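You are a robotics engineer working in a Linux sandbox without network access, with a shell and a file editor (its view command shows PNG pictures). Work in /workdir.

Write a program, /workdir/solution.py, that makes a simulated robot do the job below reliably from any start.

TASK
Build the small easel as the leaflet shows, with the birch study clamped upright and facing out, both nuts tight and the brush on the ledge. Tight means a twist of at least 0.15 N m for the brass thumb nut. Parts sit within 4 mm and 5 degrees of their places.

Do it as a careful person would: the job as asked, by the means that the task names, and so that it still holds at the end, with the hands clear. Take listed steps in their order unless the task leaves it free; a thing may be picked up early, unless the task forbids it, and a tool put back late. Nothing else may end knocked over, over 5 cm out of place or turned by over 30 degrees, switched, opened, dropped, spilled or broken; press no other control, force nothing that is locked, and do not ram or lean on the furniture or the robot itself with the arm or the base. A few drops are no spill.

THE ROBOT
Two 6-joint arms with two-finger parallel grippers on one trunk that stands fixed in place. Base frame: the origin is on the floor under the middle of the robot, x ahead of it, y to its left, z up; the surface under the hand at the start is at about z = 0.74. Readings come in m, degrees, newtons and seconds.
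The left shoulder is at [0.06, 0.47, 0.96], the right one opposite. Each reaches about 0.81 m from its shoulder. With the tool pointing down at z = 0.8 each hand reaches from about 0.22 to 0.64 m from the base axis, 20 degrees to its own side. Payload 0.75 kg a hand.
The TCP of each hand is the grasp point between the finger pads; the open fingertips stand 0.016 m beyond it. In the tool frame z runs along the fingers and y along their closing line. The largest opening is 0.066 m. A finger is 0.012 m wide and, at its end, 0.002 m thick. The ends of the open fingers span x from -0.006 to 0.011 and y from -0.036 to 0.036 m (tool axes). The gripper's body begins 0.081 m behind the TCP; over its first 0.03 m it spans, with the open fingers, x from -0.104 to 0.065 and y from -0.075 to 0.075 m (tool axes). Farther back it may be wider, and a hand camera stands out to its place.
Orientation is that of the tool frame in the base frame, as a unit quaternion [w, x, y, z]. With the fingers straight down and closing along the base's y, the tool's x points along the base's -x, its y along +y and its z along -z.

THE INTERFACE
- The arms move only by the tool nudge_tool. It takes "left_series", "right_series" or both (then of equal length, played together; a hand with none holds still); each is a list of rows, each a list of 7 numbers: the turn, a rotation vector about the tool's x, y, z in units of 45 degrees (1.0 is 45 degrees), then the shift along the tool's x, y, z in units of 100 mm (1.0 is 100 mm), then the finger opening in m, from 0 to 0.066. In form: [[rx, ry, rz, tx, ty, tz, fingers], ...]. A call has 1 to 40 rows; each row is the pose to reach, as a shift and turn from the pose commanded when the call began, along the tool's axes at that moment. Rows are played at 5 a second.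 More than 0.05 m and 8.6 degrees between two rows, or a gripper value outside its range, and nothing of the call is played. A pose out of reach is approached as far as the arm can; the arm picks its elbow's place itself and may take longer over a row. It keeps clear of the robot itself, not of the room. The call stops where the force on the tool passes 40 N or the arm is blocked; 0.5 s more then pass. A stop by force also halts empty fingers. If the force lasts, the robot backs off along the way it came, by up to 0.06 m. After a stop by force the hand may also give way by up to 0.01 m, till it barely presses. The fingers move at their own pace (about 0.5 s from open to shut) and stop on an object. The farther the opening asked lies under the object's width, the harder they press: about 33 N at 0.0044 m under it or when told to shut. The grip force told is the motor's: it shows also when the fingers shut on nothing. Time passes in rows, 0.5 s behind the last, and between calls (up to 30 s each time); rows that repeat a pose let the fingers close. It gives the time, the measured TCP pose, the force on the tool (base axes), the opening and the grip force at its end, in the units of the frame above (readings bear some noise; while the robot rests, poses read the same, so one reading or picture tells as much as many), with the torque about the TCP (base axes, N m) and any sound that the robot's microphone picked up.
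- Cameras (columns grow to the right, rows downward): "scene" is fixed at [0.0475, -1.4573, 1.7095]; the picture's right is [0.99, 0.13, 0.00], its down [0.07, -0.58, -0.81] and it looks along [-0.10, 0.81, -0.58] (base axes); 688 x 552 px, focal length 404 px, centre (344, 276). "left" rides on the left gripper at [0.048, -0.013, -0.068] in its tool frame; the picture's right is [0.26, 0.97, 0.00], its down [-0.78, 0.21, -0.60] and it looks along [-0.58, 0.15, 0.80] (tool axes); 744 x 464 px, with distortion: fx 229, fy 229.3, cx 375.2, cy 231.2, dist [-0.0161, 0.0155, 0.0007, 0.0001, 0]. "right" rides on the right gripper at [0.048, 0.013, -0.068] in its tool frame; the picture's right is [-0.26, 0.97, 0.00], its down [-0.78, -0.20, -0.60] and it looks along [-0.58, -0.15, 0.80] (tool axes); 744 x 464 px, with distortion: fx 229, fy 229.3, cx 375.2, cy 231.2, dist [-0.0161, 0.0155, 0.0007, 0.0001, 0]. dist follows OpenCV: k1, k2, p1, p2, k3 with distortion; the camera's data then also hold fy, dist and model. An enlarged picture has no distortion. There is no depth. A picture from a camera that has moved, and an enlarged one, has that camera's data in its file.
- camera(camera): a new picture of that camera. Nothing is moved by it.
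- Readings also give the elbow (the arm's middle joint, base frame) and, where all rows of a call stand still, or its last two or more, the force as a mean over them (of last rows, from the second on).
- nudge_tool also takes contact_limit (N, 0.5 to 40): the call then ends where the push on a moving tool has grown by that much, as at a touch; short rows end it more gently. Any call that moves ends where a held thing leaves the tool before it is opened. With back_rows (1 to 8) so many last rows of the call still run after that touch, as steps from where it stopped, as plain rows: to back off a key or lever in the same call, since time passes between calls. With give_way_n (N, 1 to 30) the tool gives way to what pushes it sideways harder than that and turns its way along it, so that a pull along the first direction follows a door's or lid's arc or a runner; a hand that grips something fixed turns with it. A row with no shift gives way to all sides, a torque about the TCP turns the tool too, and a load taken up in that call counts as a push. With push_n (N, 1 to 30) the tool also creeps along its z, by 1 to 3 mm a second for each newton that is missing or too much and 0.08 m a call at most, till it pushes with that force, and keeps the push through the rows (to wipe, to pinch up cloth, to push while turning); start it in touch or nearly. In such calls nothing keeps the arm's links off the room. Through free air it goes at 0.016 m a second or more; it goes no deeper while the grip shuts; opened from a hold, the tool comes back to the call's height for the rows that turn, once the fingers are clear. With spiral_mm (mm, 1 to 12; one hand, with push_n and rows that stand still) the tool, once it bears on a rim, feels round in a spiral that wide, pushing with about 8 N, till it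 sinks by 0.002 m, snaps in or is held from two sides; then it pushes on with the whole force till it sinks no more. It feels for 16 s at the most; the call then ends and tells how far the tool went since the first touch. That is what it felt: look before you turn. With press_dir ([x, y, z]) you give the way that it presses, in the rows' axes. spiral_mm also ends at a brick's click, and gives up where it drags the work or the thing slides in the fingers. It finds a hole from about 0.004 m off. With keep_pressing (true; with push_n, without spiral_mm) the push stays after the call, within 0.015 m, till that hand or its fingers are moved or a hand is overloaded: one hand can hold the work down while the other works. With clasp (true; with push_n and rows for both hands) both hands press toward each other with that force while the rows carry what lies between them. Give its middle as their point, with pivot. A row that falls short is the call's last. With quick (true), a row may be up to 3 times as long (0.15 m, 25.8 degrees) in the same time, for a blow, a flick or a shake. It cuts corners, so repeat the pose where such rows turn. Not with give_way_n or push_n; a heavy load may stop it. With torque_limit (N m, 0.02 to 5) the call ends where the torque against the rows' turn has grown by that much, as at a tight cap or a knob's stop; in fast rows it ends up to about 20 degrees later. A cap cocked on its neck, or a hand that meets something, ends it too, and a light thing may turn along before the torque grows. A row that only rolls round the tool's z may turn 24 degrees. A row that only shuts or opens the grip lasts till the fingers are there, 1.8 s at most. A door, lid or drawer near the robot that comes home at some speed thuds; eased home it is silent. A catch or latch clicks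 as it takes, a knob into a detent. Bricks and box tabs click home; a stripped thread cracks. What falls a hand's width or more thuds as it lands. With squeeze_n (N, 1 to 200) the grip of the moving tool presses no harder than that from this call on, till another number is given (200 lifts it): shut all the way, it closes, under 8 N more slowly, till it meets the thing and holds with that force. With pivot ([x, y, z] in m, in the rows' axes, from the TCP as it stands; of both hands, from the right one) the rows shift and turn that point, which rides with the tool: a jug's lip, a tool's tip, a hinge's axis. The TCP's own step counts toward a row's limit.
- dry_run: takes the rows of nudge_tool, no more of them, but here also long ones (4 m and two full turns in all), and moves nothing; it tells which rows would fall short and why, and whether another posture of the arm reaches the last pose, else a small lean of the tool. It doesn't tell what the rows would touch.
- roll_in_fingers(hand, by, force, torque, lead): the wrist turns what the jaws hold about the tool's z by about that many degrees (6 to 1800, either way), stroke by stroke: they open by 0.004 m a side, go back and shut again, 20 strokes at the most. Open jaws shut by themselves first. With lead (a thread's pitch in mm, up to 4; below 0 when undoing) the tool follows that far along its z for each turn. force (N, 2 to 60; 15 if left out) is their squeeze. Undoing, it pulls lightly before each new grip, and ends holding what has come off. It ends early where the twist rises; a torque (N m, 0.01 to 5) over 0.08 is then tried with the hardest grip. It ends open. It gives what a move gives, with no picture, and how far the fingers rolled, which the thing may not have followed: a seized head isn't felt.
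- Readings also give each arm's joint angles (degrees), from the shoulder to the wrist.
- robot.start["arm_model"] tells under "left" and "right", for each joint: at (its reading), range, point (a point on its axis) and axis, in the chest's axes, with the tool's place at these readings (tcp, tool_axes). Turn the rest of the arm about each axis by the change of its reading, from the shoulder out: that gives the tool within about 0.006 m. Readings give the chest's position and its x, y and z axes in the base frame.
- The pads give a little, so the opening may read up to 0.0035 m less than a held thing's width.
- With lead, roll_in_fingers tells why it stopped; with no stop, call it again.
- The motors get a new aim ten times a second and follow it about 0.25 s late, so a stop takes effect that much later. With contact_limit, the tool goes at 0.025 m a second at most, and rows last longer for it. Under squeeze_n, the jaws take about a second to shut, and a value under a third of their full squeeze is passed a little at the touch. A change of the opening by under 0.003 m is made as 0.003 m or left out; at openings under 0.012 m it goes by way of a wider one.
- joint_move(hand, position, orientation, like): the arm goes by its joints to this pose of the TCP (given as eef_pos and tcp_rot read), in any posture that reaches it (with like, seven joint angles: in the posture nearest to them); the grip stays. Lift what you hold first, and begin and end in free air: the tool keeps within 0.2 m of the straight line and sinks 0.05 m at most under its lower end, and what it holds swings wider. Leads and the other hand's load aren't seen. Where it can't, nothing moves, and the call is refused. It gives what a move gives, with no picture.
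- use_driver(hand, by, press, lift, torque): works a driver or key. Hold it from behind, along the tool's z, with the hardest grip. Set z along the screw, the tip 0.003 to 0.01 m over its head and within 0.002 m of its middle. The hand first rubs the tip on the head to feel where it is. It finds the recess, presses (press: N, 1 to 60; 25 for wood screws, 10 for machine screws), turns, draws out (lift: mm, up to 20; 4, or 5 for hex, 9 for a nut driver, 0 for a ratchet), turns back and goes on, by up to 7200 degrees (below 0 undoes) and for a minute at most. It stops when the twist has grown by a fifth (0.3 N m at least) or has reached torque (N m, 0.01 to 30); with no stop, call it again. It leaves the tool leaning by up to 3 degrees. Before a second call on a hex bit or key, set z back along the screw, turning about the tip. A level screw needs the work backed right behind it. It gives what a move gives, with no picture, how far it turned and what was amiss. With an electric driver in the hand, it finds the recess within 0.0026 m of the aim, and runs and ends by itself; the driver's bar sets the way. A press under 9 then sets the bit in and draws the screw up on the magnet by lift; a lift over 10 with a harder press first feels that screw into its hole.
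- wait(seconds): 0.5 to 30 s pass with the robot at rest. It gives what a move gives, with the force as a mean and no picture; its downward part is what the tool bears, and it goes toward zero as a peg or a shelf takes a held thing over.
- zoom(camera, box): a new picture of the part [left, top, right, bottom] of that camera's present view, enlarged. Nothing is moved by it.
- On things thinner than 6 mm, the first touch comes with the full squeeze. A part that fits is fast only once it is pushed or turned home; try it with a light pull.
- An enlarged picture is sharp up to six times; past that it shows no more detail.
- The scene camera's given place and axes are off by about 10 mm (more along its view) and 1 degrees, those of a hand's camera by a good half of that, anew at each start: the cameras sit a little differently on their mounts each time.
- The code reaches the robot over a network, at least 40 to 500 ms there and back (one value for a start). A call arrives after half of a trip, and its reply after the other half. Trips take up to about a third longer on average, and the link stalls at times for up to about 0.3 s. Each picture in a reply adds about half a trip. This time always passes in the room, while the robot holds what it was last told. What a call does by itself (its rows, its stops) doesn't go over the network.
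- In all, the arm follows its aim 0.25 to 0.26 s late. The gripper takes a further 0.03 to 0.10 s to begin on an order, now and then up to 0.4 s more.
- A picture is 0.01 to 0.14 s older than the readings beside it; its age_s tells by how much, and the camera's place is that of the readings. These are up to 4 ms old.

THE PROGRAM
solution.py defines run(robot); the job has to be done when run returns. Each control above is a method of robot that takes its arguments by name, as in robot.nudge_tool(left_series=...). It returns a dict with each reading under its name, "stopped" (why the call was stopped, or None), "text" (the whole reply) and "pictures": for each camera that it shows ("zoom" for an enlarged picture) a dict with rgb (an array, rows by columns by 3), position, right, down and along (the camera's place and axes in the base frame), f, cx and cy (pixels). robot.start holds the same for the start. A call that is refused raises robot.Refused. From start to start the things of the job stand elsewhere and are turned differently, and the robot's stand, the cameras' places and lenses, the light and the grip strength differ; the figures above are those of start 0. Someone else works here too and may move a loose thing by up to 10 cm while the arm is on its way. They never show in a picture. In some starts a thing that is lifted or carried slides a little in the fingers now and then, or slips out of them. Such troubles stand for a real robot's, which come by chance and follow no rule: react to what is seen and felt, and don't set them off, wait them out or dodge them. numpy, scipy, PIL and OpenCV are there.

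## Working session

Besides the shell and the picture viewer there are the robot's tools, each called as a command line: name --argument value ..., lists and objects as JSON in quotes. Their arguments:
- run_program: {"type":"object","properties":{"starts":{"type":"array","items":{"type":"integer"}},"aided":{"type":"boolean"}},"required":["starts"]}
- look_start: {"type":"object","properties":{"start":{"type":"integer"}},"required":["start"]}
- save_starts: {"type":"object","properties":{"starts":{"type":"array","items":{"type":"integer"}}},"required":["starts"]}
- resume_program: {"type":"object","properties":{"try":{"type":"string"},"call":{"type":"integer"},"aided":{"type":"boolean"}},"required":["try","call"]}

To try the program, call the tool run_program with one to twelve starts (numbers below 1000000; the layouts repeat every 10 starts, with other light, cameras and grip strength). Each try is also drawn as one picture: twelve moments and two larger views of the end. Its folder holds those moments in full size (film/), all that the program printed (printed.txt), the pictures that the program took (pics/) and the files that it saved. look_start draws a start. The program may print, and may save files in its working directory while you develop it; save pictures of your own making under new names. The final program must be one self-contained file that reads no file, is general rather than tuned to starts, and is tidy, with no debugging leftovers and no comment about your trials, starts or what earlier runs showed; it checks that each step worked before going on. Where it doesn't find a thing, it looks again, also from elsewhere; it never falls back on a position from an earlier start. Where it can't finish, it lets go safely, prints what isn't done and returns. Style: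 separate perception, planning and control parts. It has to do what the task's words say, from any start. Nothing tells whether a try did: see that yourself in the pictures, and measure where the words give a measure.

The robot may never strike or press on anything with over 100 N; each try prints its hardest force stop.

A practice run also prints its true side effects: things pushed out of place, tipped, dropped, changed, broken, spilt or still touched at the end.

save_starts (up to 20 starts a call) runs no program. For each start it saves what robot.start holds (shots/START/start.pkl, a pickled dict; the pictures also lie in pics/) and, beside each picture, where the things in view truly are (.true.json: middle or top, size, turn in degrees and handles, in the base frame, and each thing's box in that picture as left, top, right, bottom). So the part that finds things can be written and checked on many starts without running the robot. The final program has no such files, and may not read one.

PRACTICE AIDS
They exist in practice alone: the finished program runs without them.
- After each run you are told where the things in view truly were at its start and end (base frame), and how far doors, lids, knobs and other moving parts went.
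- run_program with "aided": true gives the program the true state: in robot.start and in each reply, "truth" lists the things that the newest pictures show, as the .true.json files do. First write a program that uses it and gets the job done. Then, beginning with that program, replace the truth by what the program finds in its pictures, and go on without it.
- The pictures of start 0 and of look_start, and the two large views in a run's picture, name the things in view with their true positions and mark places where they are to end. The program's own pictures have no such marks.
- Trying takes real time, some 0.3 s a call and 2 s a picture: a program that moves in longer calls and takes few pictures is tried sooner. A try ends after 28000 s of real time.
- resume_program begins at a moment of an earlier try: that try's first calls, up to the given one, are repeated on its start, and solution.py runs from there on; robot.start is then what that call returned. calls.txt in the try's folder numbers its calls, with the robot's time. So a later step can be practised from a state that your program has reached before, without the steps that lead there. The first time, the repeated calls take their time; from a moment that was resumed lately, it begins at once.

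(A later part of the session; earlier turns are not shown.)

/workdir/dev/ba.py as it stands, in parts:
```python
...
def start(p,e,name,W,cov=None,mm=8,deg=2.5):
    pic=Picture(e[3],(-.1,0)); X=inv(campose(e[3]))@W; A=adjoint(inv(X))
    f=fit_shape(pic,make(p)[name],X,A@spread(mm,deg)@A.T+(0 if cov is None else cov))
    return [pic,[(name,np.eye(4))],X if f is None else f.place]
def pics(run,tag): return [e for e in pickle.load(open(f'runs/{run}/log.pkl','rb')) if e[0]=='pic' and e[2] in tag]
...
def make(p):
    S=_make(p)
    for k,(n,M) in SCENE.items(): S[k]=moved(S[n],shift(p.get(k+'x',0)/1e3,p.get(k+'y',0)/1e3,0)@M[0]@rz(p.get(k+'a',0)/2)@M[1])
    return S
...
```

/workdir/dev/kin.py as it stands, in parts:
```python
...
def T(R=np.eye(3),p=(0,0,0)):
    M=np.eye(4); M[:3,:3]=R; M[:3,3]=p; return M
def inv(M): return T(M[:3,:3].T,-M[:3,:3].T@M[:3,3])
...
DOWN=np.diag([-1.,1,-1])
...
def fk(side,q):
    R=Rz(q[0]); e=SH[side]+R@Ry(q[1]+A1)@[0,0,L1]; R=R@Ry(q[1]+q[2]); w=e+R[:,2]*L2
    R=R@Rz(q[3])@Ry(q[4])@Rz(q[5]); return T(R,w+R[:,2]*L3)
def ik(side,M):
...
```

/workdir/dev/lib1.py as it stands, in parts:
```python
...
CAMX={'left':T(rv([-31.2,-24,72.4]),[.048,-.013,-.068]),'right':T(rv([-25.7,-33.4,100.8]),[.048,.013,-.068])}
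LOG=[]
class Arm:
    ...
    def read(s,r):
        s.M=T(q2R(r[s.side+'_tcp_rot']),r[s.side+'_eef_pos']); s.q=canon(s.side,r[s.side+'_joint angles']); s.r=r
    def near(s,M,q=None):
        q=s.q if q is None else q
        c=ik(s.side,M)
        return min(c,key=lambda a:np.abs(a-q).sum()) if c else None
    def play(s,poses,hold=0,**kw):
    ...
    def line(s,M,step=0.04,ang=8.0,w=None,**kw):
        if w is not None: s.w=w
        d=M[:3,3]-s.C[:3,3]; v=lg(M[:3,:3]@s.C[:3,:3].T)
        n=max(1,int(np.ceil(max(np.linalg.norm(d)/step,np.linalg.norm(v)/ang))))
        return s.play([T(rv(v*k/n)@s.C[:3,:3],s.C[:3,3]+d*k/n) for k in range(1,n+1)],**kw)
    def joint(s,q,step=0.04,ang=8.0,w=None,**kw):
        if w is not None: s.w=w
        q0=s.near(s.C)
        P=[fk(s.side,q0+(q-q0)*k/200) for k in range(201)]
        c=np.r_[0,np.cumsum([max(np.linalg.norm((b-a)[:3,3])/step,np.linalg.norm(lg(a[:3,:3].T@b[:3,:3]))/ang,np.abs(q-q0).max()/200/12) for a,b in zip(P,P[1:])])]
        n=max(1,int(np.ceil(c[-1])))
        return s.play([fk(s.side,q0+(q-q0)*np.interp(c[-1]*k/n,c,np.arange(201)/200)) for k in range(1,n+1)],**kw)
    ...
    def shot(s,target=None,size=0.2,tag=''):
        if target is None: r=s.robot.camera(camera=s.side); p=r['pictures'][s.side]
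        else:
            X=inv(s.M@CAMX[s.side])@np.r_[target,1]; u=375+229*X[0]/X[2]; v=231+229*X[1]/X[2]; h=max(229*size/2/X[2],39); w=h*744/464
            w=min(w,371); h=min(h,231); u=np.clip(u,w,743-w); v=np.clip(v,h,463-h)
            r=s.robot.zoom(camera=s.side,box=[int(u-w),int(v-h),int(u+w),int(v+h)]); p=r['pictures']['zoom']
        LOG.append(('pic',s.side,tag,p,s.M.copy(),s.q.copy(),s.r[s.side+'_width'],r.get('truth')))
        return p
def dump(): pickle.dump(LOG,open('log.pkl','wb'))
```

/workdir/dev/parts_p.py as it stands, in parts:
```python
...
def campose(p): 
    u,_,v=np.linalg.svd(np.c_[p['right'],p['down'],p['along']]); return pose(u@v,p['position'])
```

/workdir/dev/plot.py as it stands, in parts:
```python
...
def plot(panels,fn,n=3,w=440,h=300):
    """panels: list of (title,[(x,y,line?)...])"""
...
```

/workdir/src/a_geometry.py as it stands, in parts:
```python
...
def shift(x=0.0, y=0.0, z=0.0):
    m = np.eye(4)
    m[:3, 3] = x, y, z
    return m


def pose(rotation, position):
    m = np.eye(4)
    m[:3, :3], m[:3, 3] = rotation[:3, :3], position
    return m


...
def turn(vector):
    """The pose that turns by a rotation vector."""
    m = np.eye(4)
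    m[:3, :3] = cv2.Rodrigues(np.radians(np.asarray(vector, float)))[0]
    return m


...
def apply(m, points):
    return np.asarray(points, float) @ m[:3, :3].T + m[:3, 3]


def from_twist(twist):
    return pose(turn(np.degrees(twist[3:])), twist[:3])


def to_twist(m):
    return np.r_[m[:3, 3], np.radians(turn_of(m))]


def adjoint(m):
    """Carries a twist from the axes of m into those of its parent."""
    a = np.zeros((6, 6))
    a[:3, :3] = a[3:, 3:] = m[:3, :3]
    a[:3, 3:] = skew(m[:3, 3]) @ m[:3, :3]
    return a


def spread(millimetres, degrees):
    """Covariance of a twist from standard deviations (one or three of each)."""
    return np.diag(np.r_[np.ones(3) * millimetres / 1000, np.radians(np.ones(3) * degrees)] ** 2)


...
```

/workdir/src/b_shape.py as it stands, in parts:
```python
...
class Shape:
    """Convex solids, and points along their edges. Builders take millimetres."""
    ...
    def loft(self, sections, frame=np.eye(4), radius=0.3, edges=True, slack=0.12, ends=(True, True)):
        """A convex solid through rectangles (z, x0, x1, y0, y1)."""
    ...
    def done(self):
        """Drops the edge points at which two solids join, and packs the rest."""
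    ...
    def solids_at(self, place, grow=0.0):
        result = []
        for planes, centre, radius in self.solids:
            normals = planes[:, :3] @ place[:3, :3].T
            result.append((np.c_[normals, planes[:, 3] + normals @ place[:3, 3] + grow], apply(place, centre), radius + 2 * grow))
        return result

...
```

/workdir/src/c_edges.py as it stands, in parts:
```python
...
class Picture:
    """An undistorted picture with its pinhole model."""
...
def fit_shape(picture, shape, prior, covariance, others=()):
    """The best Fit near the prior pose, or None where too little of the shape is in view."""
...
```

View /workdir/pics/m.png

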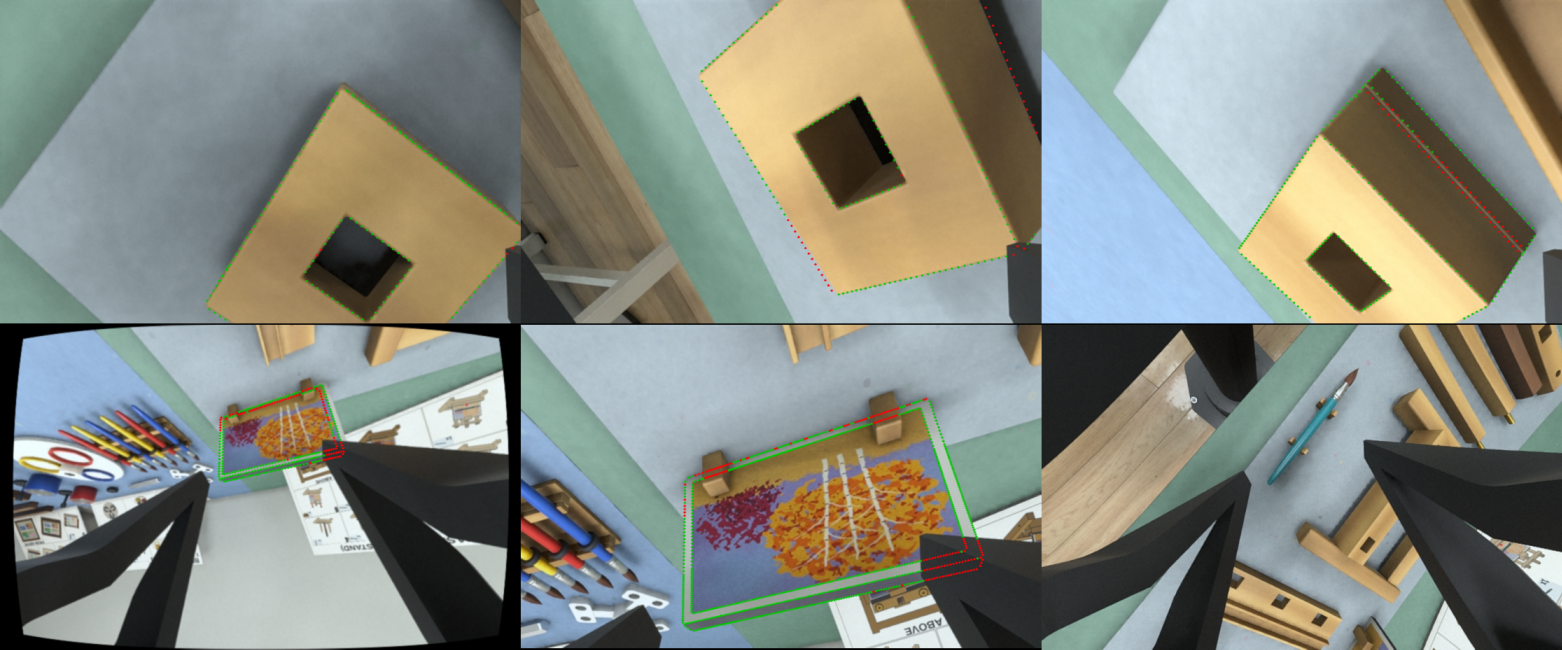

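```bash
cd /workdir
python3 - <<'EOF'
import pickle,numpy as np
for k in range(10):
    r=pickle.load(open(f'/workdir/shots/{k}/start.pkl','rb')); print(r['chest position'],r['chest axes'][0],r['left_eef_pos'],r['right_eef_pos'],r['pictures']['left']['f'],r['pictures']['left']['position'])
print(r['arm_model']['right']); print(r.keys())
EOF
cat > src/d_linkage.py <<'EOF'
# ============================================================================
# KINEMATICS of one arm: waist, shoulder, elbow, forearm roll, wrist, tool roll
# ============================================================================

UPPER_ARM, UPPER_ARM_KINK = float(np.hypot(0.3, 0.06)), float(np.degrees(np.arctan2(0.06, 0.3)))
FOREARM, HAND = 0.3, 0.1998
LOWEST = np.array([-175, -104, 2, -175, -105, -175.0])
HIGHEST = np.array([175, 70, 178, 175, 126, 175.0])
JOINT_AXIS = [2, 1, 1, 2, 1, 2]
MASSES = [(0.0, 0, 0, 0), (0.8, 0.01, 0, 0.21), (0.35, 0, 0, 0.1), (0.4, 0, 0, 0.25), (0.12, 0, 0, 0.04), (0.7, -0.012, 0, 0.105)]


def spin(axis, angles):
    """Rotation matrices about a coordinate axis."""
    cos, sin = np.cos(np.radians(angles)), np.sin(np.radians(angles))
    i, j = (axis + 1) % 3, (axis + 2) % 3
    m = np.zeros(np.shape(angles) + (3, 3))
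    m[..., axis, axis], m[..., i, i], m[..., j, j], m[..., j, i], m[..., i, j] = 1, cos, cos, sin, -sin
    return m


class Linkage:
    """Angles and poses may be stacked along leading axes."""

    def __init__(self, shoulder):
        self.shoulder = np.array(shoulder, float)

    def frames(self, angles):
        """The poses of the six links, each on its joint's axis, and of the TCP."""
        angles = np.asarray(angles, float)
        frames = np.tile(np.eye(4), angles.shape[:-1] + (7, 1, 1))
        rotation, position = np.eye(3), self.shoulder
        for k, reach in enumerate([(0, 0, 0), (0.06, 0, 0.3), (0, 0, 0), (0, 0, FOREARM), (0, 0, 0), (0, 0, HAND)]):
            rotation = rotation @ spin(JOINT_AXIS[k], angles[..., k])
            frames[..., k, :3, :3], frames[..., k, :3, 3] = rotation, position
            position = position + rotation @ reach
        frames[..., 6, :3, :3], frames[..., 6, :3, 3] = rotation, position
        return frames

    def tool(self, angles):
        return self.frames(angles)[..., 6, :, :]

    def jacobian(self, angles):
        """The tool's twist for one radian of each joint."""
        frames = self.frames(angles)
        axes, back = frames[np.arange(6), :3, JOINT_AXIS], frames[6, :3, :3].T
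        return np.vstack([back @ np.cross(axes, frames[6, :3, 3] - frames[:6, :3, 3]).T, back @ axes.T])

    def weight(self, angles):
        """The torque of the links' own weight on each joint, in N m."""
        frames = self.frames(angles)
        pulls = np.array([-9.8 * mass[0] * EZ for mass in MASSES])
        centres = np.array([apply(frame, mass[1:]) for frame, mass in zip(frames, MASSES)])
        return np.array([np.cross(centres[k:] - frames[k, :3, 3], pulls[k:]).sum(axis=0) @ frames[k, :3, JOINT_AXIS[k]]
                         for k in range(6)])

    def postures(self, tools):
        """Both postures of the wrist for each pose; not-a-number where out of reach."""
        wrist = tools[..., :3, 3] - tools[..., :3, 2] * HAND - self.shoulder
        far = np.linalg.norm(wrist, axis=-1)
        with np.errstate(invalid="ignore"):
            slope = np.degrees(np.arccos(wrist[..., 2] / far))
            lift = np.degrees(np.arccos((UPPER_ARM ** 2 + far ** 2 - FOREARM ** 2) / (2 * UPPER_ARM * far)))
            drop = np.degrees(np.arccos((FOREARM ** 2 + far ** 2 - UPPER_ARM ** 2) / (2 * FOREARM * far)))
        waist = np.degrees(np.arctan2(wrist[..., 1], wrist[..., 0]))
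        rest = np.swapaxes(spin(2, waist) @ spin(1, slope + drop), -1, -2) @ tools[..., :3, :3]
        arm = [waist, slope - lift - UPPER_ARM_KINK, drop + lift + UPPER_ARM_KINK]
        both = []
        for sign in (1, -1):
            hand = [np.arctan2(sign * rest[..., 1, 2], sign * rest[..., 0, 2]), sign * np.arccos(np.clip(rest[..., 2, 2], -1, 1)),
                    np.arctan2(sign * rest[..., 2, 1], -sign * rest[..., 2, 0])]
            both.append(np.stack(arm + list(np.degrees(hand)), axis=-1))
        angles = np.stack(both, axis=-2)
        angles[~np.all((angles > LOWEST) & (angles < HIGHEST), axis=-1)] = np.nan
        return angles

    def nearest(self, tool, angles):
        """The posture for a pose that lies nearest to given angles, or None."""
        both = self.postures(tool)
        distance = np.nan_to_num(np.abs(both - angles).sum(axis=1), nan=np.inf)
        return both[distance.argmin()] if np.isfinite(distance.min()) else None


EOF
cat > dev/e5.py <<'EOF'
def run(robot):
    R=Arm(robot,'right'); L=Arm(robot,'left'); rng=np.random.default_rng(1)
    tr=robot.start['truth']; tr=tr['things'] if isinstance(tr,dict) else tr
    c=np.array([t['centre'] for t in tr if t['name']=='easel base'][0])
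    PT=np.array([[0,.036,.016],[0,-.036,.016],[.065,0,-.08],[-.104,0,-.08],[0,.075,-.08],[0,-.075,-.08],[0,0,-.2],[0,0,-.13]])
    def ok(A,q):
        M=fk(A.side,q); P=PT@M[:3,:3].T+M[:3,3]
        return P[:,2].min()>.9 and P[:,0].max()<c[0]+.2 and P[:,0].min()>.2 and (P[:,1]*(1 if A is L else -1)).min()>-.2
    park={'left':T(DOWN,[.3,.42,1.03]),'right':T(DOWN,[.3,-.42,1.03])}
    for A in (L,R): A.joint(A.near(park[A.side]))
    for A in (L,R):
        for w in (.066,.03): A.line(A.C,w=w,hold=3); r=robot.zoom(camera=A.side,box=[170,90,570,340]); LOG.append(('pic',A.side,'fing',r['pictures']['zoom'],A.M.copy(),A.q.copy(),A.r[A.side+'_width'],r.get('truth')))
        A.w=.066; n=0; trail=[A.q.copy()]
        while n<22:
            q=np.clip(A.near(A.C)+rng.normal(size=6)*[12,20,25,35,35,50],[-90,-60,25,-120,-80,-170],[90,60,150,120,115,170])
            if abs(q[4])<12: continue
            X=inv(fk(A.side,q)@CAMX[A.side])@np.r_[c,1]
            if X[2]<.12 or X[2]>.36 or abs(X[0]/X[2])>.7 or not -.75<X[1]/X[2]<-.25: continue
            q0=A.near(A.C)
            if not all(ok(A,q0+(q-q0)*s) for s in np.linspace(0,1,15)): continue
            A.joint(q,hold=1); A.shot(c,.26,tag='cal'); n+=1; trail.append(q)
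            if n%5==0:
                for d in (np.array([1,-1.5,2,2,-2,2.]),np.array([-1,1.5,-2,-2,2,-2.])):
                    A.play([fk(A.side,q+2*d),fk(A.side,q+2*d),fk(A.side,q+d),fk(A.side,q)],hold=1); A.shot(c,.26,tag='back')
        q=A.near(A.C); up=A.C.copy(); A.joint(ik(A.side,park[A.side])[0]) if all(ok(A,q+(ik(A.side,park[A.side])[0]-q)*s) for s in np.linspace(0,1,15)) else [A.joint(t) for t in trail[::-1]]
    dump()
EOF
cat dev/kin.py dev/lib1.py dev/e5.py > solution.py
```

```text
[-0.0002, -0.0, 0.9601] [1.0, 0.0, 0.0] [0.3703, 0.1943, 1.0208] [0.3301, -0.1247, 1.0495] 229.0 [0.3226 0.1811 1.088 ]
[-0.0002, -0.0001, 0.9599] [1.0, 0.0, 0.0] [0.3602, 0.2127, 1.0552] [0.3269, -0.1336, 1.0404] 229.0 [0.3124 0.2001 1.1226]
[0.0, 0.0002, 0.96] [1.0, 0.0, 0.0] [0.3198, 0.1508, 1.0484] [0.3377, -0.1019, 1.0217] 229.0 [0.2719 0.136  1.1154]
[-0.0, -0.0, 0.96] [1.0, 0.0, 0.0] [0.3598, 0.2127, 1.0324] [0.3427, -0.0801, 0.9723] 229.0 [0.3122 0.2    1.0998]
[-0.0001, 0.0002, 0.9599] [1.0, 0.0, 0.0] [0.4113, 0.3428, 1.0278] [0.3379, -0.099, 0.9726] 229.0 [0.3638 0.331  1.0952]
[0.0, -0.0001, 0.9597] [1.0, 0.0, 0.0] [0.3229, 0.1462, 1.0411] [0.3667, -0.1986, 1.0086] 229.0 [0.2751 0.1316 1.1081]
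[-0.0001, 0.0, 0.96] [1.0, 0.0, 0.0] [0.3489, 0.2301, 1.0091] [0.3418, -0.0847, 1.0346] 229.0 [0.3017 0.2184 1.0762]
[0.0, -0.0001, 0.96] [1.0, 0.0004, 0.0] [0.4221, 0.2787, 1.0378] [0.3376, -0.1002, 0.9988] 229.0 [0.3742 0.2661 1.105 ]
[-0.0, 0.0001, 0.96] [1.0, 0.0, 0.0] [0.3519, 0.2265, 1.075] [0.2804, -0.0676, 1.0522] 229.0 [0.3041 0.2126 1.1423]
[0.0, -0.0001, 0.9599] [1.0, 0.0004, 0.0] [0.3575, 0.217, 1.0642] [0.3842, -0.1606, 0.973] 229.0 [0.3102 0.2031 1.1318]
{'at': [43.61, 19.54, 0.0, 80.04, 0.12, 81.67, 43.26], 'range': [[-175.0, 175.0], [-104.0, 70.0], [0.0, 0.0], [2.0, 178.0], [-175.0, 175.0], [-105.0, 126.0], [-175.0, 175.0]], 'point': [[0.06, -0.47, -0.0481], [0.06, -0.47, 0.0], [0.06, -0.47, 0.0], [0.1733, -0.3621, 0.2628], [0.3161, -0.226, 0.2295], [0.3875, -0.158, 0.2129], [0.3857, -0.1594, 0.1081]], 'axis': [[0.0, 0.0, 1.0], [-0.6898, 0.724, 0.0], [0.0, 0.0, 0.0], [-0.6898, 0.724, 0.0], [0.7139, 0.6802, -0.1664], [-0.6895, 0.7243, 0.002], [-0.0172, -0.0135, -0.9998]], 'slides': [False, False, False, False, False, False, False], 'tcp': [0.3841, -0.1607, 0.0132], 'tool_axes': [[-0.9999, -0.0049, 0.0165], [-0.0052, 0.9999, -0.0135], [-0.0164, -0.0135, -0.9998]]}
dict_keys(['stopped', 'text', 'clock', 'left_eef_pos', 'left_tcp_rot', 'left_ft_force', 'left_wrist_torque', 'left_width', 'left_finger_force', 'left_joint angles', 'left_elbow', 'right_eef_pos', 'right_tcp_rot', 'right_ft_force', 'right_wrist_torque', 'right_width', 'right_finger_force', 'right_joint angles', 'right_elbow', 'chest position', 'chest axes', 'pictures', 'arm_model'])
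```

run_program --starts '[10,13,15]' --aided true

```text
start 10: the program ran to its end; ended at 176 s after 132 calls; force stops 0; side effects: none; picture: runs/009_start10/film.png
truly, at the start (base frame, m): easel upright middle [0.475, 0.051, 0.759], turned -92.0 degrees; easel upright middle [0.485, 0.109, 0.759], turned -88.0 degrees; easel mast middle [0.465, 0.157, 0.759], turned -89.0 degrees; easel ledge middle [0.463, -0.33, 0.761], turned -179.0 degrees; birch study middle [0.625, -0.375, 0.813], turned -90.0 degrees; easel clamp block middle [0.565, -0.442, 0.763], turned 113.0 degrees; easel head rail middle [0.46, 0.212, 0.758], turned -1.0 degrees; sable brush middle [0.345, -0.12, 0.765], turned -112.0 degrees; brass thumb nut middle [0.629, 0.217, 0.759], turned -128.0 degrees; easel base middle [0.508, -0.12, 0.774], turned -90.0 degrees; easel work board middle [0.49, -0.12, 0.759], turned -90.0 degrees; folded painting t-shirt middle [0.47, 0.416, 0.771], turned -89.0 degrees; folded painting t-shirt middle [0.48, 0.42, 0.75], turned -91.0 degrees
truly, at the end (base frame, m): easel upright middle [0.475, 0.051, 0.759], turned -92.0 degrees; easel upright middle [0.485, 0.109, 0.759], turned -88.0 degrees; easel mast middle [0.465, 0.157, 0.759], turned -89.0 degrees; easel ledge middle [0.463, -0.33, 0.761], turned -179.0 degrees; birch study middle [0.625, -0.375, 0.813], turned -90.0 degrees; easel clamp block middle [0.565, -0.442, 0.763], turned 113.0 degrees; easel head rail middle [0.46, 0.212, 0.758], turned -1.0 degrees; sable brush middle [0.345, -0.12, 0.765], turned -112.0 degrees; brass thumb nut middle [0.629, 0.217, 0.759], turned -128.0 degrees; brass thumb nut middle [0.621, 0.068, 0.759], turned -179.0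 degrees; folded painting t-shirt middle [0.47, 0.416, 0.771], turned -89.0 degrees; folded painting t-shirt middle [0.48, 0.42, 0.75], turned -91.0 degrees; easel base middle [0.508, -0.12, 0.774], turned -90.0 degrees

start 13: the program crashed; ended at 177 s after 110 calls; force stops 0; side effects: none; picture: runs/009_start13/film.png
truly, at the start (base frame, m): easel upright middle [0.475, 0.151, 0.759], turned -92.0 degrees; easel upright middle [0.485, 0.209, 0.759], turned -88.0 degrees; easel mast middle [0.465, 0.257, 0.759], turned -89.0 degrees; easel ledge middle [0.407, -0.23, 0.761], turned -21.0 degrees; birch study middle [0.625, -0.275, 0.813], turned -90.0 degrees; easel clamp block middle [0.384, -0.393, 0.759], turned -35.0 degrees; easel head rail middle [0.46, 0.312, 0.758], turned -1.0 degrees; sable brush middle [0.345, -0.02, 0.765], turned -107.0 degrees; brass thumb nut middle [0.656, 0.227, 0.759], turned -164.0 degrees; brass thumb nut middle [0.655, 0.118, 0.759], turned 71.0 degrees; easel base middle [0.507, -0.02, 0.774], turned -90.0 degrees; easel work board middle [0.49, -0.02, 0.759], turned -90.0 degrees; folded painting t-shirt middle [0.47, 0.515, 0.771], turned -89.0 degrees; folded painting t-shirt middle [0.48, 0.519, 0.75], turned -91.0 degrees
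truly, at the end (base frame, m): easel upright middle [0.475, 0.151, 0.759], turned -92.0 degrees; easel upright middle [0.485, 0.209, 0.759], turned -88.0 degrees; easel mast middle [0.465, 0.257, 0.759], turned -89.0 degrees; easel ledge middle [0.407, -0.23, 0.761], turned -21.0 degrees; birch study middle [0.625, -0.275, 0.813], turned -90.0 degrees; easel clamp block middle [0.384, -0.393, 0.759], turned -35.0 degrees; easel head rail middle [0.46, 0.312, 0.758], turned -1.0 degrees; sable brush middle [0.345, -0.02, 0.765], turned -107.0 degrees; brass thumb nut middle [0.656, 0.227, 0.759], turned -164.0 degrees; brass thumb nut middle [0.655, 0.118, 0.759], turned 71.0 degrees; folded painting t-shirt middle [0.47, 0.515, 0.771], turned -89.0 degrees; folded painting t-shirt middle [0.48, 0.519, 0.75], turned -91.0 degrees; easel base middle [0.507, -0.02, 0.774], turned -90.0 degrees; easel work board middle [0.49, -0.02, 0.759], turned -90.0 degrees; blue ringed brush middle [0.67, -0.462, 0.761], turned -90.0 degrees; red ringed brush middle [0.67, -0.493, 0.761], turned -90.0 degrees
Traceback (most recent call last):
  File "solution.py", line 124, in run
    A.play([fk(A.side,q+2*d),fk(A.side,q+2*d),fk(A.side,q+d),fk(A.side,q)],hold=1); A.shot(c,.26,tag='back')
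    ~~~~~~^^^^^^^^^^^^^^^^^^^^^^^^^^^^^^^^^^^^^^^^^^^^^^^^^^^^^^^^^^^^^^^^^^^^^^^^
  File "solution.py", line 57, in play
    r=s.robot.nudge_tool(**{s.side+'_series':rows},**kw); s.read(r); s.C=part[-1]
Refused: row 1 steps farther than a row can; nothing moved

start 15: the program ran to its end; ended at 196 s after 132 calls; force stops 0; side effects: none; picture: runs/009_start15/film.png
truly, at the start (base frame, m): easel upright middle [0.425, 0.051, 0.759], turned -92.0 degrees; easel upright middle [0.435, 0.109, 0.759], turned -88.0 degrees; easel mast middle [0.415, 0.157, 0.759], turned -89.0 degrees; easel ledge middle [0.405, -0.334, 0.761], turned 1.0 degrees; birch study middle [0.575, -0.375, 0.813], turned -90.0 degrees; easel clamp block middle [0.339, -0.421, 0.763], turned 13.0 degrees; easel head rail middle [0.476, 0.202, 0.758], turned 178.0 degrees; sable brush middle [0.295, -0.12, 0.765], turned -104.0 degrees; brass thumb nut middle [0.582, 0.014, 0.759], turned 165.0 degrees; brass thumb nut middle [0.325, 0.214, 0.759], turned 86.0 degrees; easel base middle [0.458, -0.12, 0.774], turned -90.0 degrees; easel work board middle [0.44, -0.12, 0.759], turned -90.0 degrees; folded painting t-shirt middle [0.42, 0.415, 0.771], turned -89.0 degrees; folded painting t-shirt middle [0.43, 0.42, 0.75], turned -91.0 degrees
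truly, at the end (base frame, m): easel upright middle [0.425, 0.051, 0.759], turned -92.0 degrees; easel upright middle [0.435, 0.109, 0.759], turned -88.0 degrees; easel mast middle [0.415, 0.157, 0.759], turned -89.0 degrees; easel ledge middle [0.405, -0.334, 0.761], turned 1.0 degrees; birch study middle [0.575, -0.375, 0.813], turned -90.0 degrees; easel clamp block middle [0.339, -0.421, 0.763], turned 13.0 degrees; easel head rail middle [0.476, 0.202, 0.758], turned 178.0 degrees; sable brush middle [0.295, -0.12, 0.765], turned -104.0 degrees; brass thumb nut middle [0.582, 0.014, 0.759], turned 165.0 degrees; brass thumb nut middle [0.325, 0.214, 0.759], turned 86.0 degrees; folded painting t-shirt middle [0.42, 0.415, 0.771], turned -89.0 degrees; folded painting t-shirt middle [0.43, 0.42, 0.75], turned -91.0 degrees; easel base middle [0.458, -0.12, 0.774], turned -90.0 degrees; easel work board middle [0.44, -0.12, 0.759], turned -90.0 degrees; blue ringed brush middle [0.62, -0.562, 0.761], turned -90.0 degrees
```

```bash
cd /workdir && cat > dev/t8.py <<'EOF'
exec(open('dev/ba.py').read()); exec(open('src/d_linkage.py').read()); exec(open('dev/plot.py').read())
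def jaws(w):
    q=type('Q',(),p); s=Shape('finger',1)
    for sg in (1,-1): s.loft([(-22,q.bx0,q.bx1,*sorted((sg*(q.by0+w/2),sg*(q.by1+w/2)))),(16,q.tx0,q.tx1,*sorted((sg*(q.ty0+w/2),sg*(q.ty+w/2))))],radius=0,ends=(False,True))
    return s.done()
def occ(w):
    s=Shape('finger',1)
    for sg in (1,-1): s.loft([(-60,-30,27,*sorted((sg*(5+w/2),sg*(22+w/2)))),(-22,-17,17,*sorted((sg*(2.8+w/2),sg*(20+w/2)))),(17,-2,9.5,*sorted((sg*(w/2-1),sg*(2.5+w/2))))],edges=False)
    return s
U=[1e3,1e3,1e3,57.3,57.3,57.3]; S=make(p); out={}
for run,B in (('009_start10',shift(.5075,-.12,.751)),('009_start15',shift(.4575,-.12,.751))):
  for side in ('left','right'):
    K=Linkage((.06,.47 if side=='left' else -.47,.96))
    E=[e for e in pics(run,['fing']) if e[1]==side]
    N=pose(turn([-31.2,-23.96,72.41] if side=='left' else [-25.71,-33.35,100.82]),[.0485,-.0125,-.0668] if side=='left' else [.0473,.0116,-.0684])
    X=inv(N); A=adjoint(N); C=A@spread(np.array([3.5,3.5,6]),.5)@A.T
    for e in E:
        f=fit_shape(Picture(e[3],(0,0)),jaws(e[6]*1000),X,C); X=f.place; C=np.linalg.inv(np.linalg.inv(C)+f.information)
    print(run,side,round(f.quality,2),to_twist(inv(N)@inv(X))*U,np.sqrt(np.diag(C))*U)
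    rows=[]
    for e in pics(run,['cal','back']):
        if e[1]!=side: continue
        pic=Picture(e[3],(0,0)); read=campose(e[3])@inv(N); q=K.nearest(read,e[5]); Y=X@inv(read)@B; J=adjoint(inv(B)@read)
        f=fit_shape(pic,S['base'],Y,J@(K.jacobian(q)@np.diag(np.radians([1,1.5,1.5,2,2,2])**2)@K.jacobian(q).T)@J.T+spread(2,.3),occ(66).solids_at(X))
        if f is None or f.quality<.55: print('bad',None if f is None else f.quality); continue
        true=B@inv(f.place)@X; t=to_twist(inv(read)@true); Ai=adjoint(inv(true)@B); cov=Ai@np.linalg.inv(f.information+np.eye(6))@Ai.T
        rows.append(dict(tag=e[2],q=q,qr=e[5],t=t,cov=cov,J=K.jacobian(q),w=K.weight(q),qual=f.quality,d=to_twist(inv(e[4])@read)))
    out[run,side]=rows
    print(np.array([r['qual'] for r in rows]).mean(),np.median([np.sqrt(np.diag(r['cov']))*U for r in rows],0),'given-read',np.mean([r['d']*U for r in rows],0),np.std([r['d']*U for r in rows],0))
pickle.dump(out,open('dev/cal.pkl','wb'))
P=[]
for i in range(6):
    P.append((f'dq{i} vs torque' if i else 'dq0 vs q0',[(np.array([r['w'][i] if i else r['q'][0] for r in rows]),np.array([np.degrees(np.linalg.solve(r['J'],r['t']))[i] for r in rows])) for rows in out.values()]))
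for i in range(6):
    P.append((f'dq{i} vs q',[(np.array([r['q'][i] for r in rows]),np.array([np.degrees(np.linalg.solve(r['J'],r['t']))[i] for r in rows])) for rows in out.values()]))
plot(P,'pics/m.png',6,300,330)
EOF
python3 dev/t8.py
```

```text
009_start10 left 0.99 [-5.19 -0.42 -8.87 -0.08 -0.23  0.17] [0.11 0.09 0.22 0.24 0.22 0.2 ]
0.8113599575263334 [0.52 0.43 0.36 0.09 0.1  0.08] given-read [-0.82 -0.26  0.63  0.06  0.04  0.05] [0.43 0.37 0.2  0.06 0.07 0.07]
009_start10 right 0.92 [ 1.92 -7.93 -0.47  0.3   0.04 -0.12] [0.1  0.07 0.19 0.22 0.22 0.19]
0.776933956747992 [0.42 0.45 0.26 0.1  0.09 0.06] given-read [-0.53  0.74  0.24  0.05 -0.   -0.04] [0.82 0.88 0.43 0.05 0.05 0.06]
009_start15 left 0.92 [ -0.91  -0.55 -10.88   0.73  -0.03  -0.14] [0.1  0.08 0.22 0.22 0.23 0.19]
0.7522186697152975 [0.59 0.5  0.4  0.12 0.13 0.09] given-read [-0.88 -0.11  0.11  0.04  0.01  0.02] [0.56 0.5  0.47 0.06 0.06 0.06]
009_start15 right 0.92 [-0.72 -2.88  8.82  0.42 -0.07  0.3 ] [0.08 0.08 0.17 0.22 0.22 0.17]
0.7371190756172357 [0.38 0.36 0.36 0.08 0.08 0.06] given-read [0.08 1.57 0.73 0.04 0.01 0.01] [0.84 0.59 0.33 0.07 0.06 0.1 ]
```

View /workdir/pics/m.png

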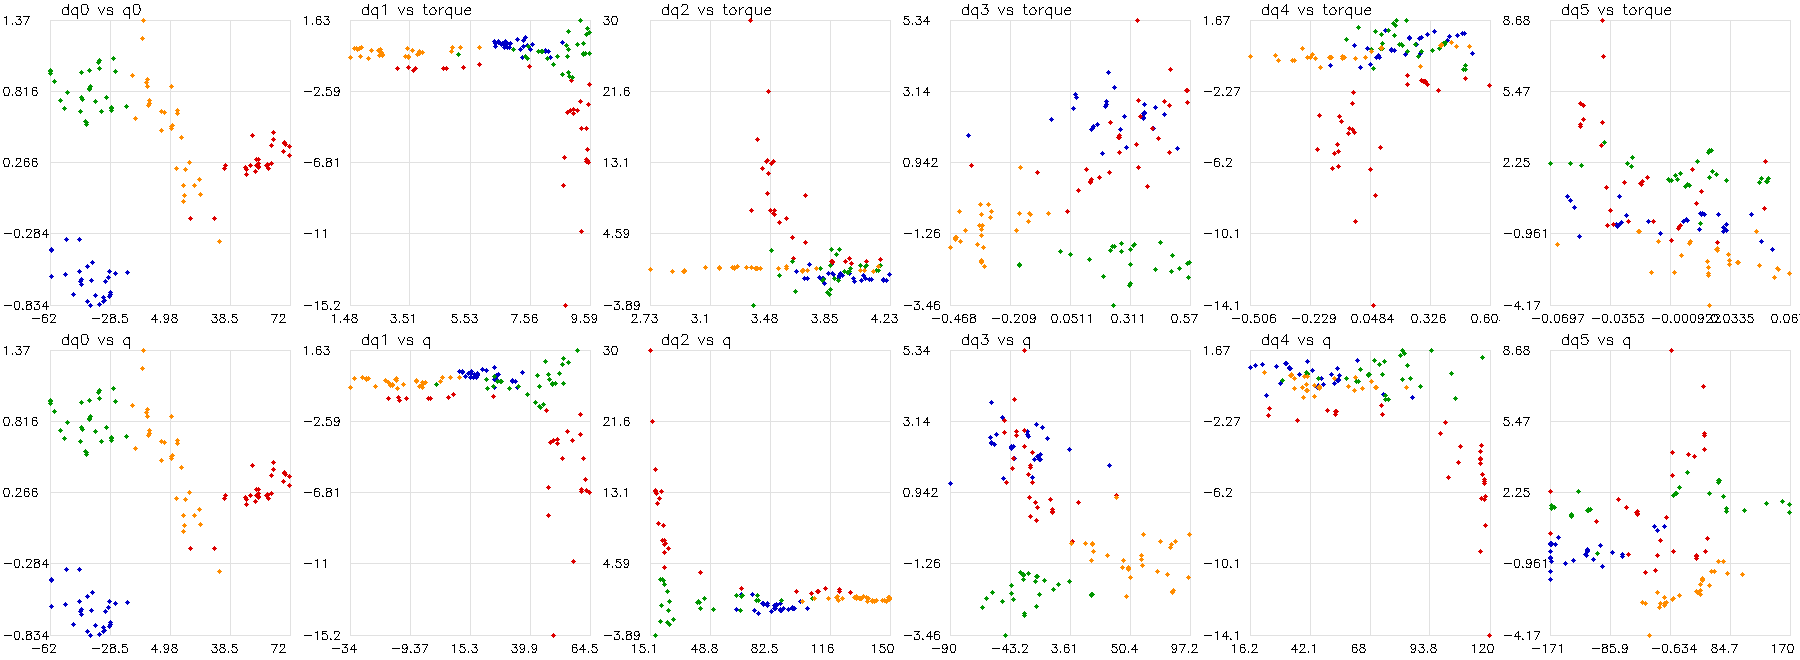

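```bash
cd /workdir && cat > dev/t9.py <<'EOF'
import pickle
for f in ('a_geometry','d_linkage'): exec(open(f'src/{f}.py').read())
np.set_printoptions(precision=2,suppress=True,linewidth=170)
U=np.array([1e3,1e3,1e3,57.3,57.3,57.3]); D=pickle.load(open('dev/cal.pkl','rb'))
def feats(r,side,names):
    K=Linkage((.06,.47 if side=='left' else -.47,.96)); F=K.frames(r['q']); J=r['J']/57.3; c=[]; s=[]
    for n in names:
        if n=='off': c.append(J); s+=[1.5]*6
        if n=='mount': c.append(np.diag(1/U)); s+=[.5,.5,.5,.3,.3,.3]
        if n=='root': c.append(adjoint(inv(F[6])@shift(.48,-.12,.75))/U); s+=[1.5,1.5,1,.1,.1,.3]
        if n=='root2': c.append(adjoint(inv(F[6])@shift(*K.shoulder))/U); s+=[2,2,2,.5,.5,.1]
        if n=='flex': c.append(J[:,1:]*r['w'][1:]); s+=[.3,.5,2,2,5]
        if n=='lash': c.append(J[:,3:]*np.tanh(r['w'][3:]/[.05,.05,.01])); s+=[.5]*3
        if n=='gain': c.append(J*r['q']/100); s+=[1]*6
        if n=='sin': c.append(np.c_[J*np.sin(np.radians(r['q'])),J*np.cos(np.radians(r['q']))]); s+=[.5]*12
        if n=='len': c.append(np.array([np.r_[F[6,:3,:3].T@F[k,:3,2],0,0,0] for k in (1,2,5)]).T/1e3); s+=[2]*3
    return np.hstack(c),np.array(s)
for names in (['off'],['off','mount','root'],['off','mount','root','flex'],['off','mount','root','lash'],['off','mount','root','flex','lash'],['off','mount','root','flex','gain'],['off','mount','root','flex','sin'],['off','mount','root','flex','len'],['off','mount','root','flex','root2']):
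    print(names)
    for (run,side),rows in D.items():
        wt=np.ones(len(rows))
        for it in range(4):
            H=0; g=0
            for r,w in zip(rows,wt):
                A,s=feats(r,side,names); W=np.linalg.inv(r['cov']+spread(.3,.05)+r['J']@r['J'].T*np.radians(.1)**2); H=H+w*A.T@W@A; g=g+w*A.T@W@r['t']
            x=np.linalg.solve(H+np.diag(1/s**2),g); res=np.array([r['t']-feats(r,side,names)[0]@x for r in rows])
            chi=np.array([e@np.linalg.solve(r['cov']+spread(.3,.05)+r['J']@r['J'].T*np.radians(.1)**2,e) for e,r in zip(res,rows)]); wt=1/(1+chi/20)
        print('  ',np.sqrt(np.average(res**2,0,wt))*U,round(np.median(chi),1),x[:6],x[18:] if len(names) in (4,5) else '')
EOF
python3 dev/t9.py
```

```text
['off']
   [1.11 0.83 0.57 0.25 0.31 0.12] 9.8 [-0.63  0.08 -0.33  2.14  0.09 -0.17] 
   [2.22 1.49 1.72 0.2  0.47 0.23] 28.2 [ 0.25 -0.78  1.06  0.7  -1.37 -0.45] 
   [0.99 0.61 0.5  0.17 0.2  0.1 ] 5.1 [ 0.76 -0.37  0.18 -1.93  0.26  1.76] 
   [0.66 0.89 0.36 0.18 0.2  0.1 ] 9.8 [ 0.55 -0.26  0.42 -1.26 -0.27 -1.95] 
['off', 'mount', 'root']
   [0.3  0.34 0.33 0.07 0.06 0.06] 0.8 [-0.44 -0.15  0.13  1.41 -0.09  0.6 ] 
   [0.27 0.38 0.22 0.06 0.04 0.06] 0.7 [ 0.12  0.03 -0.26  0.5  -1.3  -1.06] 
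   [0.26 0.39 0.27 0.07 0.07 0.06] 0.5 [ 0.61 -0.31  0.03 -1.77  0.18  1.38] 
   [0.31 0.35 0.35 0.05 0.07 0.09] 1.0 [ 0.3  -0.37  0.48 -1.28  0.2  -2.04] 
['off', 'mount', 'root', 'flex']
   [0.28 0.32 0.32 0.07 0.06 0.05] 0.6 [-0.43 -0.06  0.3   1.36 -0.07  0.61] [-0.02 -0.03  0.14 -0.13 -0.01]
   [0.28 0.32 0.19 0.06 0.05 0.05] 0.6 [ 0.16 -0.14 -0.54  0.39 -1.27 -0.96] [ 0.02  0.1   0.41 -0.01  0.3 ]
   [0.29 0.38 0.26 0.07 0.07 0.06] 0.5 [ 0.6  -0.36  0.1  -1.74  0.18  1.36] [ 0.01 -0.02 -0.06  0.01  0.55]
   [0.3  0.33 0.36 0.06 0.06 0.07] 1.0 [ 0.27 -0.41  0.52 -1.14  0.2  -2.06] [ 0.01 -0.    0.44  0.15  0.28]
['off', 'mount', 'root', 'lash']
   [0.31 0.32 0.33 0.07 0.06 0.05] 0.7 [-0.43 -0.16  0.15  1.37 -0.07  0.6 ] [ 0.04 -0.03  0.  ]
   [0.27 0.37 0.22 0.05 0.04 0.07] 0.7 [ 0.12  0.03 -0.25  0.43 -1.28 -1.04] [0.11 0.01 0.01]
   [0.27 0.39 0.27 0.07 0.07 0.06] 0.6 [ 0.6  -0.3   0.02 -1.73  0.19  1.35] [-0.03 -0.01  0.03]
   [0.31 0.34 0.35 0.05 0.07 0.08] 1.1 [ 0.31 -0.38  0.47 -1.07  0.21 -2.02] [0.24 0.05 0.01]
['off', 'mount', 'root', 'flex', 'lash']
   [0.28 0.32 0.32 0.07 0.06 0.05] 0.6 [-0.43 -0.06  0.3   1.36 -0.07  0.61] [-0.02 -0.03  0.13 -0.12 -0.28  0.   -0.    0.01]
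   [0.28 0.33 0.19 0.06 0.05 0.06] 0.6 [ 0.16 -0.14 -0.61  0.39 -1.26 -0.96] [ 0.02  0.12  0.39 -0.13 -0.08  0.02  0.03  0.02]
   [0.29 0.38 0.26 0.07 0.07 0.05] 0.5 [ 0.6  -0.38  0.12 -1.73  0.18  1.35] [ 0.01 -0.02  0.02  0.05 -1.02 -0.04 -0.02  0.07]
   [0.3  0.33 0.36 0.06 0.06 0.07] 1.0 [ 0.27 -0.4   0.52 -1.09  0.21 -2.06] [ 0.   -0.    0.43  0.09  0.51  0.06  0.02 -0.01]
['off', 'mount', 'root', 'flex', 'gain']
   [0.29 0.33 0.3  0.07 0.06 0.05] 0.6 [-0.43 -0.07  0.63  1.37 -0.09  0.66] [-0.01 -0.06  0.14 -0.12  0.47  0.01 -0.12 -0.21  0.05 -0.01  0.05]
   [0.31 0.35 0.23 0.05 0.04 0.05] 0.6 [ 0.04 -0.14 -0.48  0.45 -1.49 -1.  ] [ 0.01  0.01  0.15  0.14 -0.12  0.18  0.27  0.32 -0.18  0.28 -0.06]
   [0.28 0.38 0.27 0.07 0.06 0.06] 0.5 [ 0.6  -0.43  0.31 -1.75  0.26  1.36] [ 0.02 -0.11  0.16  0.03  0.43 -0.01 -0.06  0.12  0.24 -0.09  0.  ]
   [0.32 0.32 0.33 0.06 0.06 0.04] 0.8 [ 0.33 -0.09  0.35 -1.19  0.3  -2.03] [-0.04  0.02  0.32  0.05 -0.77 -0.45  0.3  -0.    0.03 -0.26 -0.12]
['off', 'mount', 'root', 'flex', 'sin']
   [0.29 0.33 0.3  0.07 0.06 0.05] 0.6 [-0.36 -0.06  0.49  1.31 -0.07  0.62] [-0.02 -0.07  0.1  -0.11  0.37  0.06 -0.07  0.   -0.02 -0.02  0.   -0.06  0.01  0.14  0.05 -0.02  0.03]
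   [0.3  0.34 0.21 0.05 0.04 0.05] 0.7 [ 0.09 -0.03 -0.35  0.53 -1.23 -0.96] [ 0.02  0.04  0.1   0.15  0.01  0.1   0.08  0.09 -0.13 -0.03 -0.03 -0.04 -0.15 -0.18 -0.1  -0.19 -0.04]
   [0.28 0.37 0.26 0.07 0.06 0.05] 0.5 [ 0.62 -0.45  0.35 -1.7   0.16  1.35] [ 0.03 -0.07  0.12  0.01  0.03  0.   -0.05 -0.07  0.16  0.02  0.02 -0.01  0.01 -0.13 -0.05  0.07 -0.03]
   [0.32 0.32 0.33 0.06 0.06 0.04] 0.8 [ 0.27 -0.19  0.28 -1.22  0.13 -2.02] [-0.03  0.01  0.39  0.04 -0.49 -0.25  0.14  0.07  0.07 -0.06 -0.09  0.05  0.08 -0.05  0.03  0.15 -0.03]
['off', 'mount', 'root', 'flex', 'len']
   [0.25 0.34 0.31 0.07 0.06 0.05] 0.6 [-0.42 -0.16  0.28  1.34 -0.07  0.6 ] [-0.01 -0.02  0.17 -0.11  0.02 -0.31  0.07  0.78]
   [0.28 0.34 0.22 0.06 0.05 0.05] 0.6 [ 0.16 -0.01 -0.55  0.39 -1.29 -0.98] [ 0.    0.1   0.39 -0.09  0.3  -0.63 -1.29 -1.2 ]
   [0.27 0.38 0.26 0.07 0.07 0.06] 0.5 [ 0.6  -0.3   0.08 -1.74  0.18  1.36] [-0.   -0.02 -0.06  0.04  0.56  0.37  0.12  0.32]
   [0.29 0.33 0.33 0.06 0.06 0.07] 0.9 [ 0.26 -0.25  0.5  -1.14  0.21 -2.07] [-0.   -0.03  0.45  0.15  0.45 -0.23 -1.   -0.37]
['off', 'mount', 'root', 'flex', 'root2']
   [0.26 0.32 0.3  0.07 0.06 0.05] 0.5 [-0.41 -0.35  0.28  1.33 -0.03  0.65] [-0.01 -0.03 -0.03 -0.18  0.48  0.24 -0.54  0.4   0.27  0.21 -0.  ]
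   [0.25 0.36 0.25 0.05 0.04 0.04] 0.4 [ 0.08 -0.41 -0.36  0.31 -1.32 -0.96] [ 0.02  0.05  0.13 -0.02  0.48 -3.54 -1.78 -0.34 -0.1   0.4   0.  ]
   [0.29 0.39 0.28 0.07 0.06 0.05] 0.6 [ 0.57 -0.38  0.06 -1.67  0.17  1.38] [ 0.01 -0.02 -0.08  0.01  0.63  0.07  0.9  -0.13 -0.09  0.16  0.  ]
   [0.28 0.3  0.32 0.05 0.05 0.05] 0.6 [ 0.26 -0.73  0.44 -1.12  0.24 -2.11] [-0.   -0.01  0.12 -0.01 -0.25  0.58  0.58  0.21 -0.18  0.54  0.  ]
```

```bash
cd /workdir && cat > dev/t10.py <<'EOF'
exec(open('dev/t9.py').read().split('for names in')[0])
names=['off','mount','root','flex']
for src in ('cam','tcp','joints'):
    print(src)
    for (run,side),rows in D.items():
        K=Linkage((.06,.47 if side=='left' else -.47,.96)); H=0; g=0; ts=[]
        for r in rows:
            true=K.tool(r['q'])@from_twist(r['t']); M=K.tool(r['q'])@inv(from_twist(r['d']))
            read={'cam':K.tool(r['q']),'tcp':M,'joints':K.tool(r['qr'])}[src]; t=to_twist(inv(read)@true); ts.append(t); r['b']=(M-K.tool(r['qr']))[:3,3]
            A,s=feats(r,side,names); W=np.linalg.inv(r['cov']+spread(.3,.05)+r['J']@r['J'].T*np.radians(.05)**2); H=H+A.T@W@A; g=g+A.T@W@t
        x=np.linalg.solve(H+np.diag(1/s**2),g); res=np.array([t-feats(r,side,names)[0]@x for r,t in zip(rows,ts)])
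        print('  ',np.sqrt(np.mean(res**2,0))*U,'mount',x[6:12],'root',x[12:18],np.mean([r['b'] for r in rows],0)*1e3 if src=='tcp' else '')
EOF
python3 dev/t10.py; python3 - <<'EOF'
import json,glob
print(open(sorted(glob.glob('/workdir/runs/009_start10/pics/*zoom.json'))[5]).read()[:600])
EOF
head -20 runs/009_start10/calls.txt | cut -c1-200
```

```text
cam
   [0.29 0.33 0.32 0.07 0.06 0.05] mount [ 0.83  0.14  0.42  0.15 -0.42  0.02] root [ 0.09 -0.26 -0.19  0.1   0.05  0.02] 
   [0.24 0.31 0.21 0.06 0.04 0.04] mount [-0.47 -0.81 -0.34 -0.04 -0.29 -0.04] root [-5.38 -3.37 -0.84  0.1   0.1  -0.32] 
   [0.27 0.4  0.27 0.07 0.06 0.05] mount [ 0.89  0.03  0.13  0.14 -0.18  0.06] root [-0.48  1.19 -0.06 -0.1   0.13 -0.13] 
   [0.28 0.31 0.36 0.06 0.06 0.06] mount [-0.34 -0.8  -0.13 -0.22 -0.28 -0.08] root [ 0.92  0.84 -1.07 -0.06  0.19 -0.01] 
tcp
   [0.35 0.46 0.31 0.09 0.07 0.08] mount [-0.12 -0.01  0.06  0.17 -0.4   0.03] root [ 0.67 -1.14 -0.42  0.08  0.01  0.04] [-0.3   0.4   0.18]
   [0.25 0.31 0.3  0.08 0.07 0.08] mount [-0.18  0.11  0.05  0.   -0.27 -0.04] root [-4.46 -2.69 -0.68  0.04  0.11 -0.29] [-0.24 -0.22  0.24]
   [0.38 0.48 0.52 0.09 0.08 0.07] mount [ 0.06 -0.12 -0.18  0.19 -0.18  0.06] root [-0.26  0.73 -0.05 -0.11  0.11 -0.08] [-0.16  0.31  0.39]
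   [0.28 0.27 0.35 0.08 0.08 0.12] mount [-0.21 -0.08  0.29 -0.18 -0.29 -0.08] root [ 1.47  1.12 -1.26 -0.1   0.22  0.04] [-0.37 -0.1  -0.04]
joints
   [0.36 0.52 0.32 0.09 0.06 0.07] mount [-0.18  0.04 -0.1   0.17 -0.44  0.02] root [ 0.45 -0.83 -0.23  0.07  0.02  0.04] 
   [0.35 0.33 0.38 0.07 0.07 0.06] mount [-0.42  0.04  0.05 -0.01 -0.32 -0.04] root [-4.54 -2.67 -0.82  0.06  0.1  -0.32] 
   [0.47 0.55 0.53 0.09 0.09 0.07] mount [ 0.03 -0.1  -0.33  0.17 -0.22  0.06] root [-0.58  1.11 -0.2  -0.09  0.16 -0.07] 
   [0.31 0.32 0.37 0.08 0.08 0.11] mount [-0.34 -0.05  0.32 -0.18 -0.34 -0.08] root [ 1.56  1.19 -1.11 -0.09  0.21  0.04] 
{"position": [0.4986, 0.1178, 1.0343], "right": [-0.717, -0.4415, 0.5394], "down": [-0.5511, 0.8329, -0.0509], "along": [-0.4269, -0.3338, -0.8405], "f": 525.6, "cx": 448.3, "cy": 531.0, "age_s": 0.026}
1 2.1 s nudge_tool
2 4.6 s nudge_tool
3 6.2 s nudge_tool
4 6.5 s zoom
5 8.3 s nudge_tool
6 8.6 s zoom
7 11.6 s nudge_tool
8 11.8 s zoom
9 13.8 s nudge_tool
10 14.0 s zoom
11 17.9 s nudge_tool
12 18.1 s zoom
13 19.7 s nudge_tool
14 20.0 s zoom
15 21.8 s nudge_tool
16 22.0 s zoom
17 23.9 s nudge_tool
18 24.1 s zoom
19 26.0 s nudge_tool
20 26.2 s zoom
```

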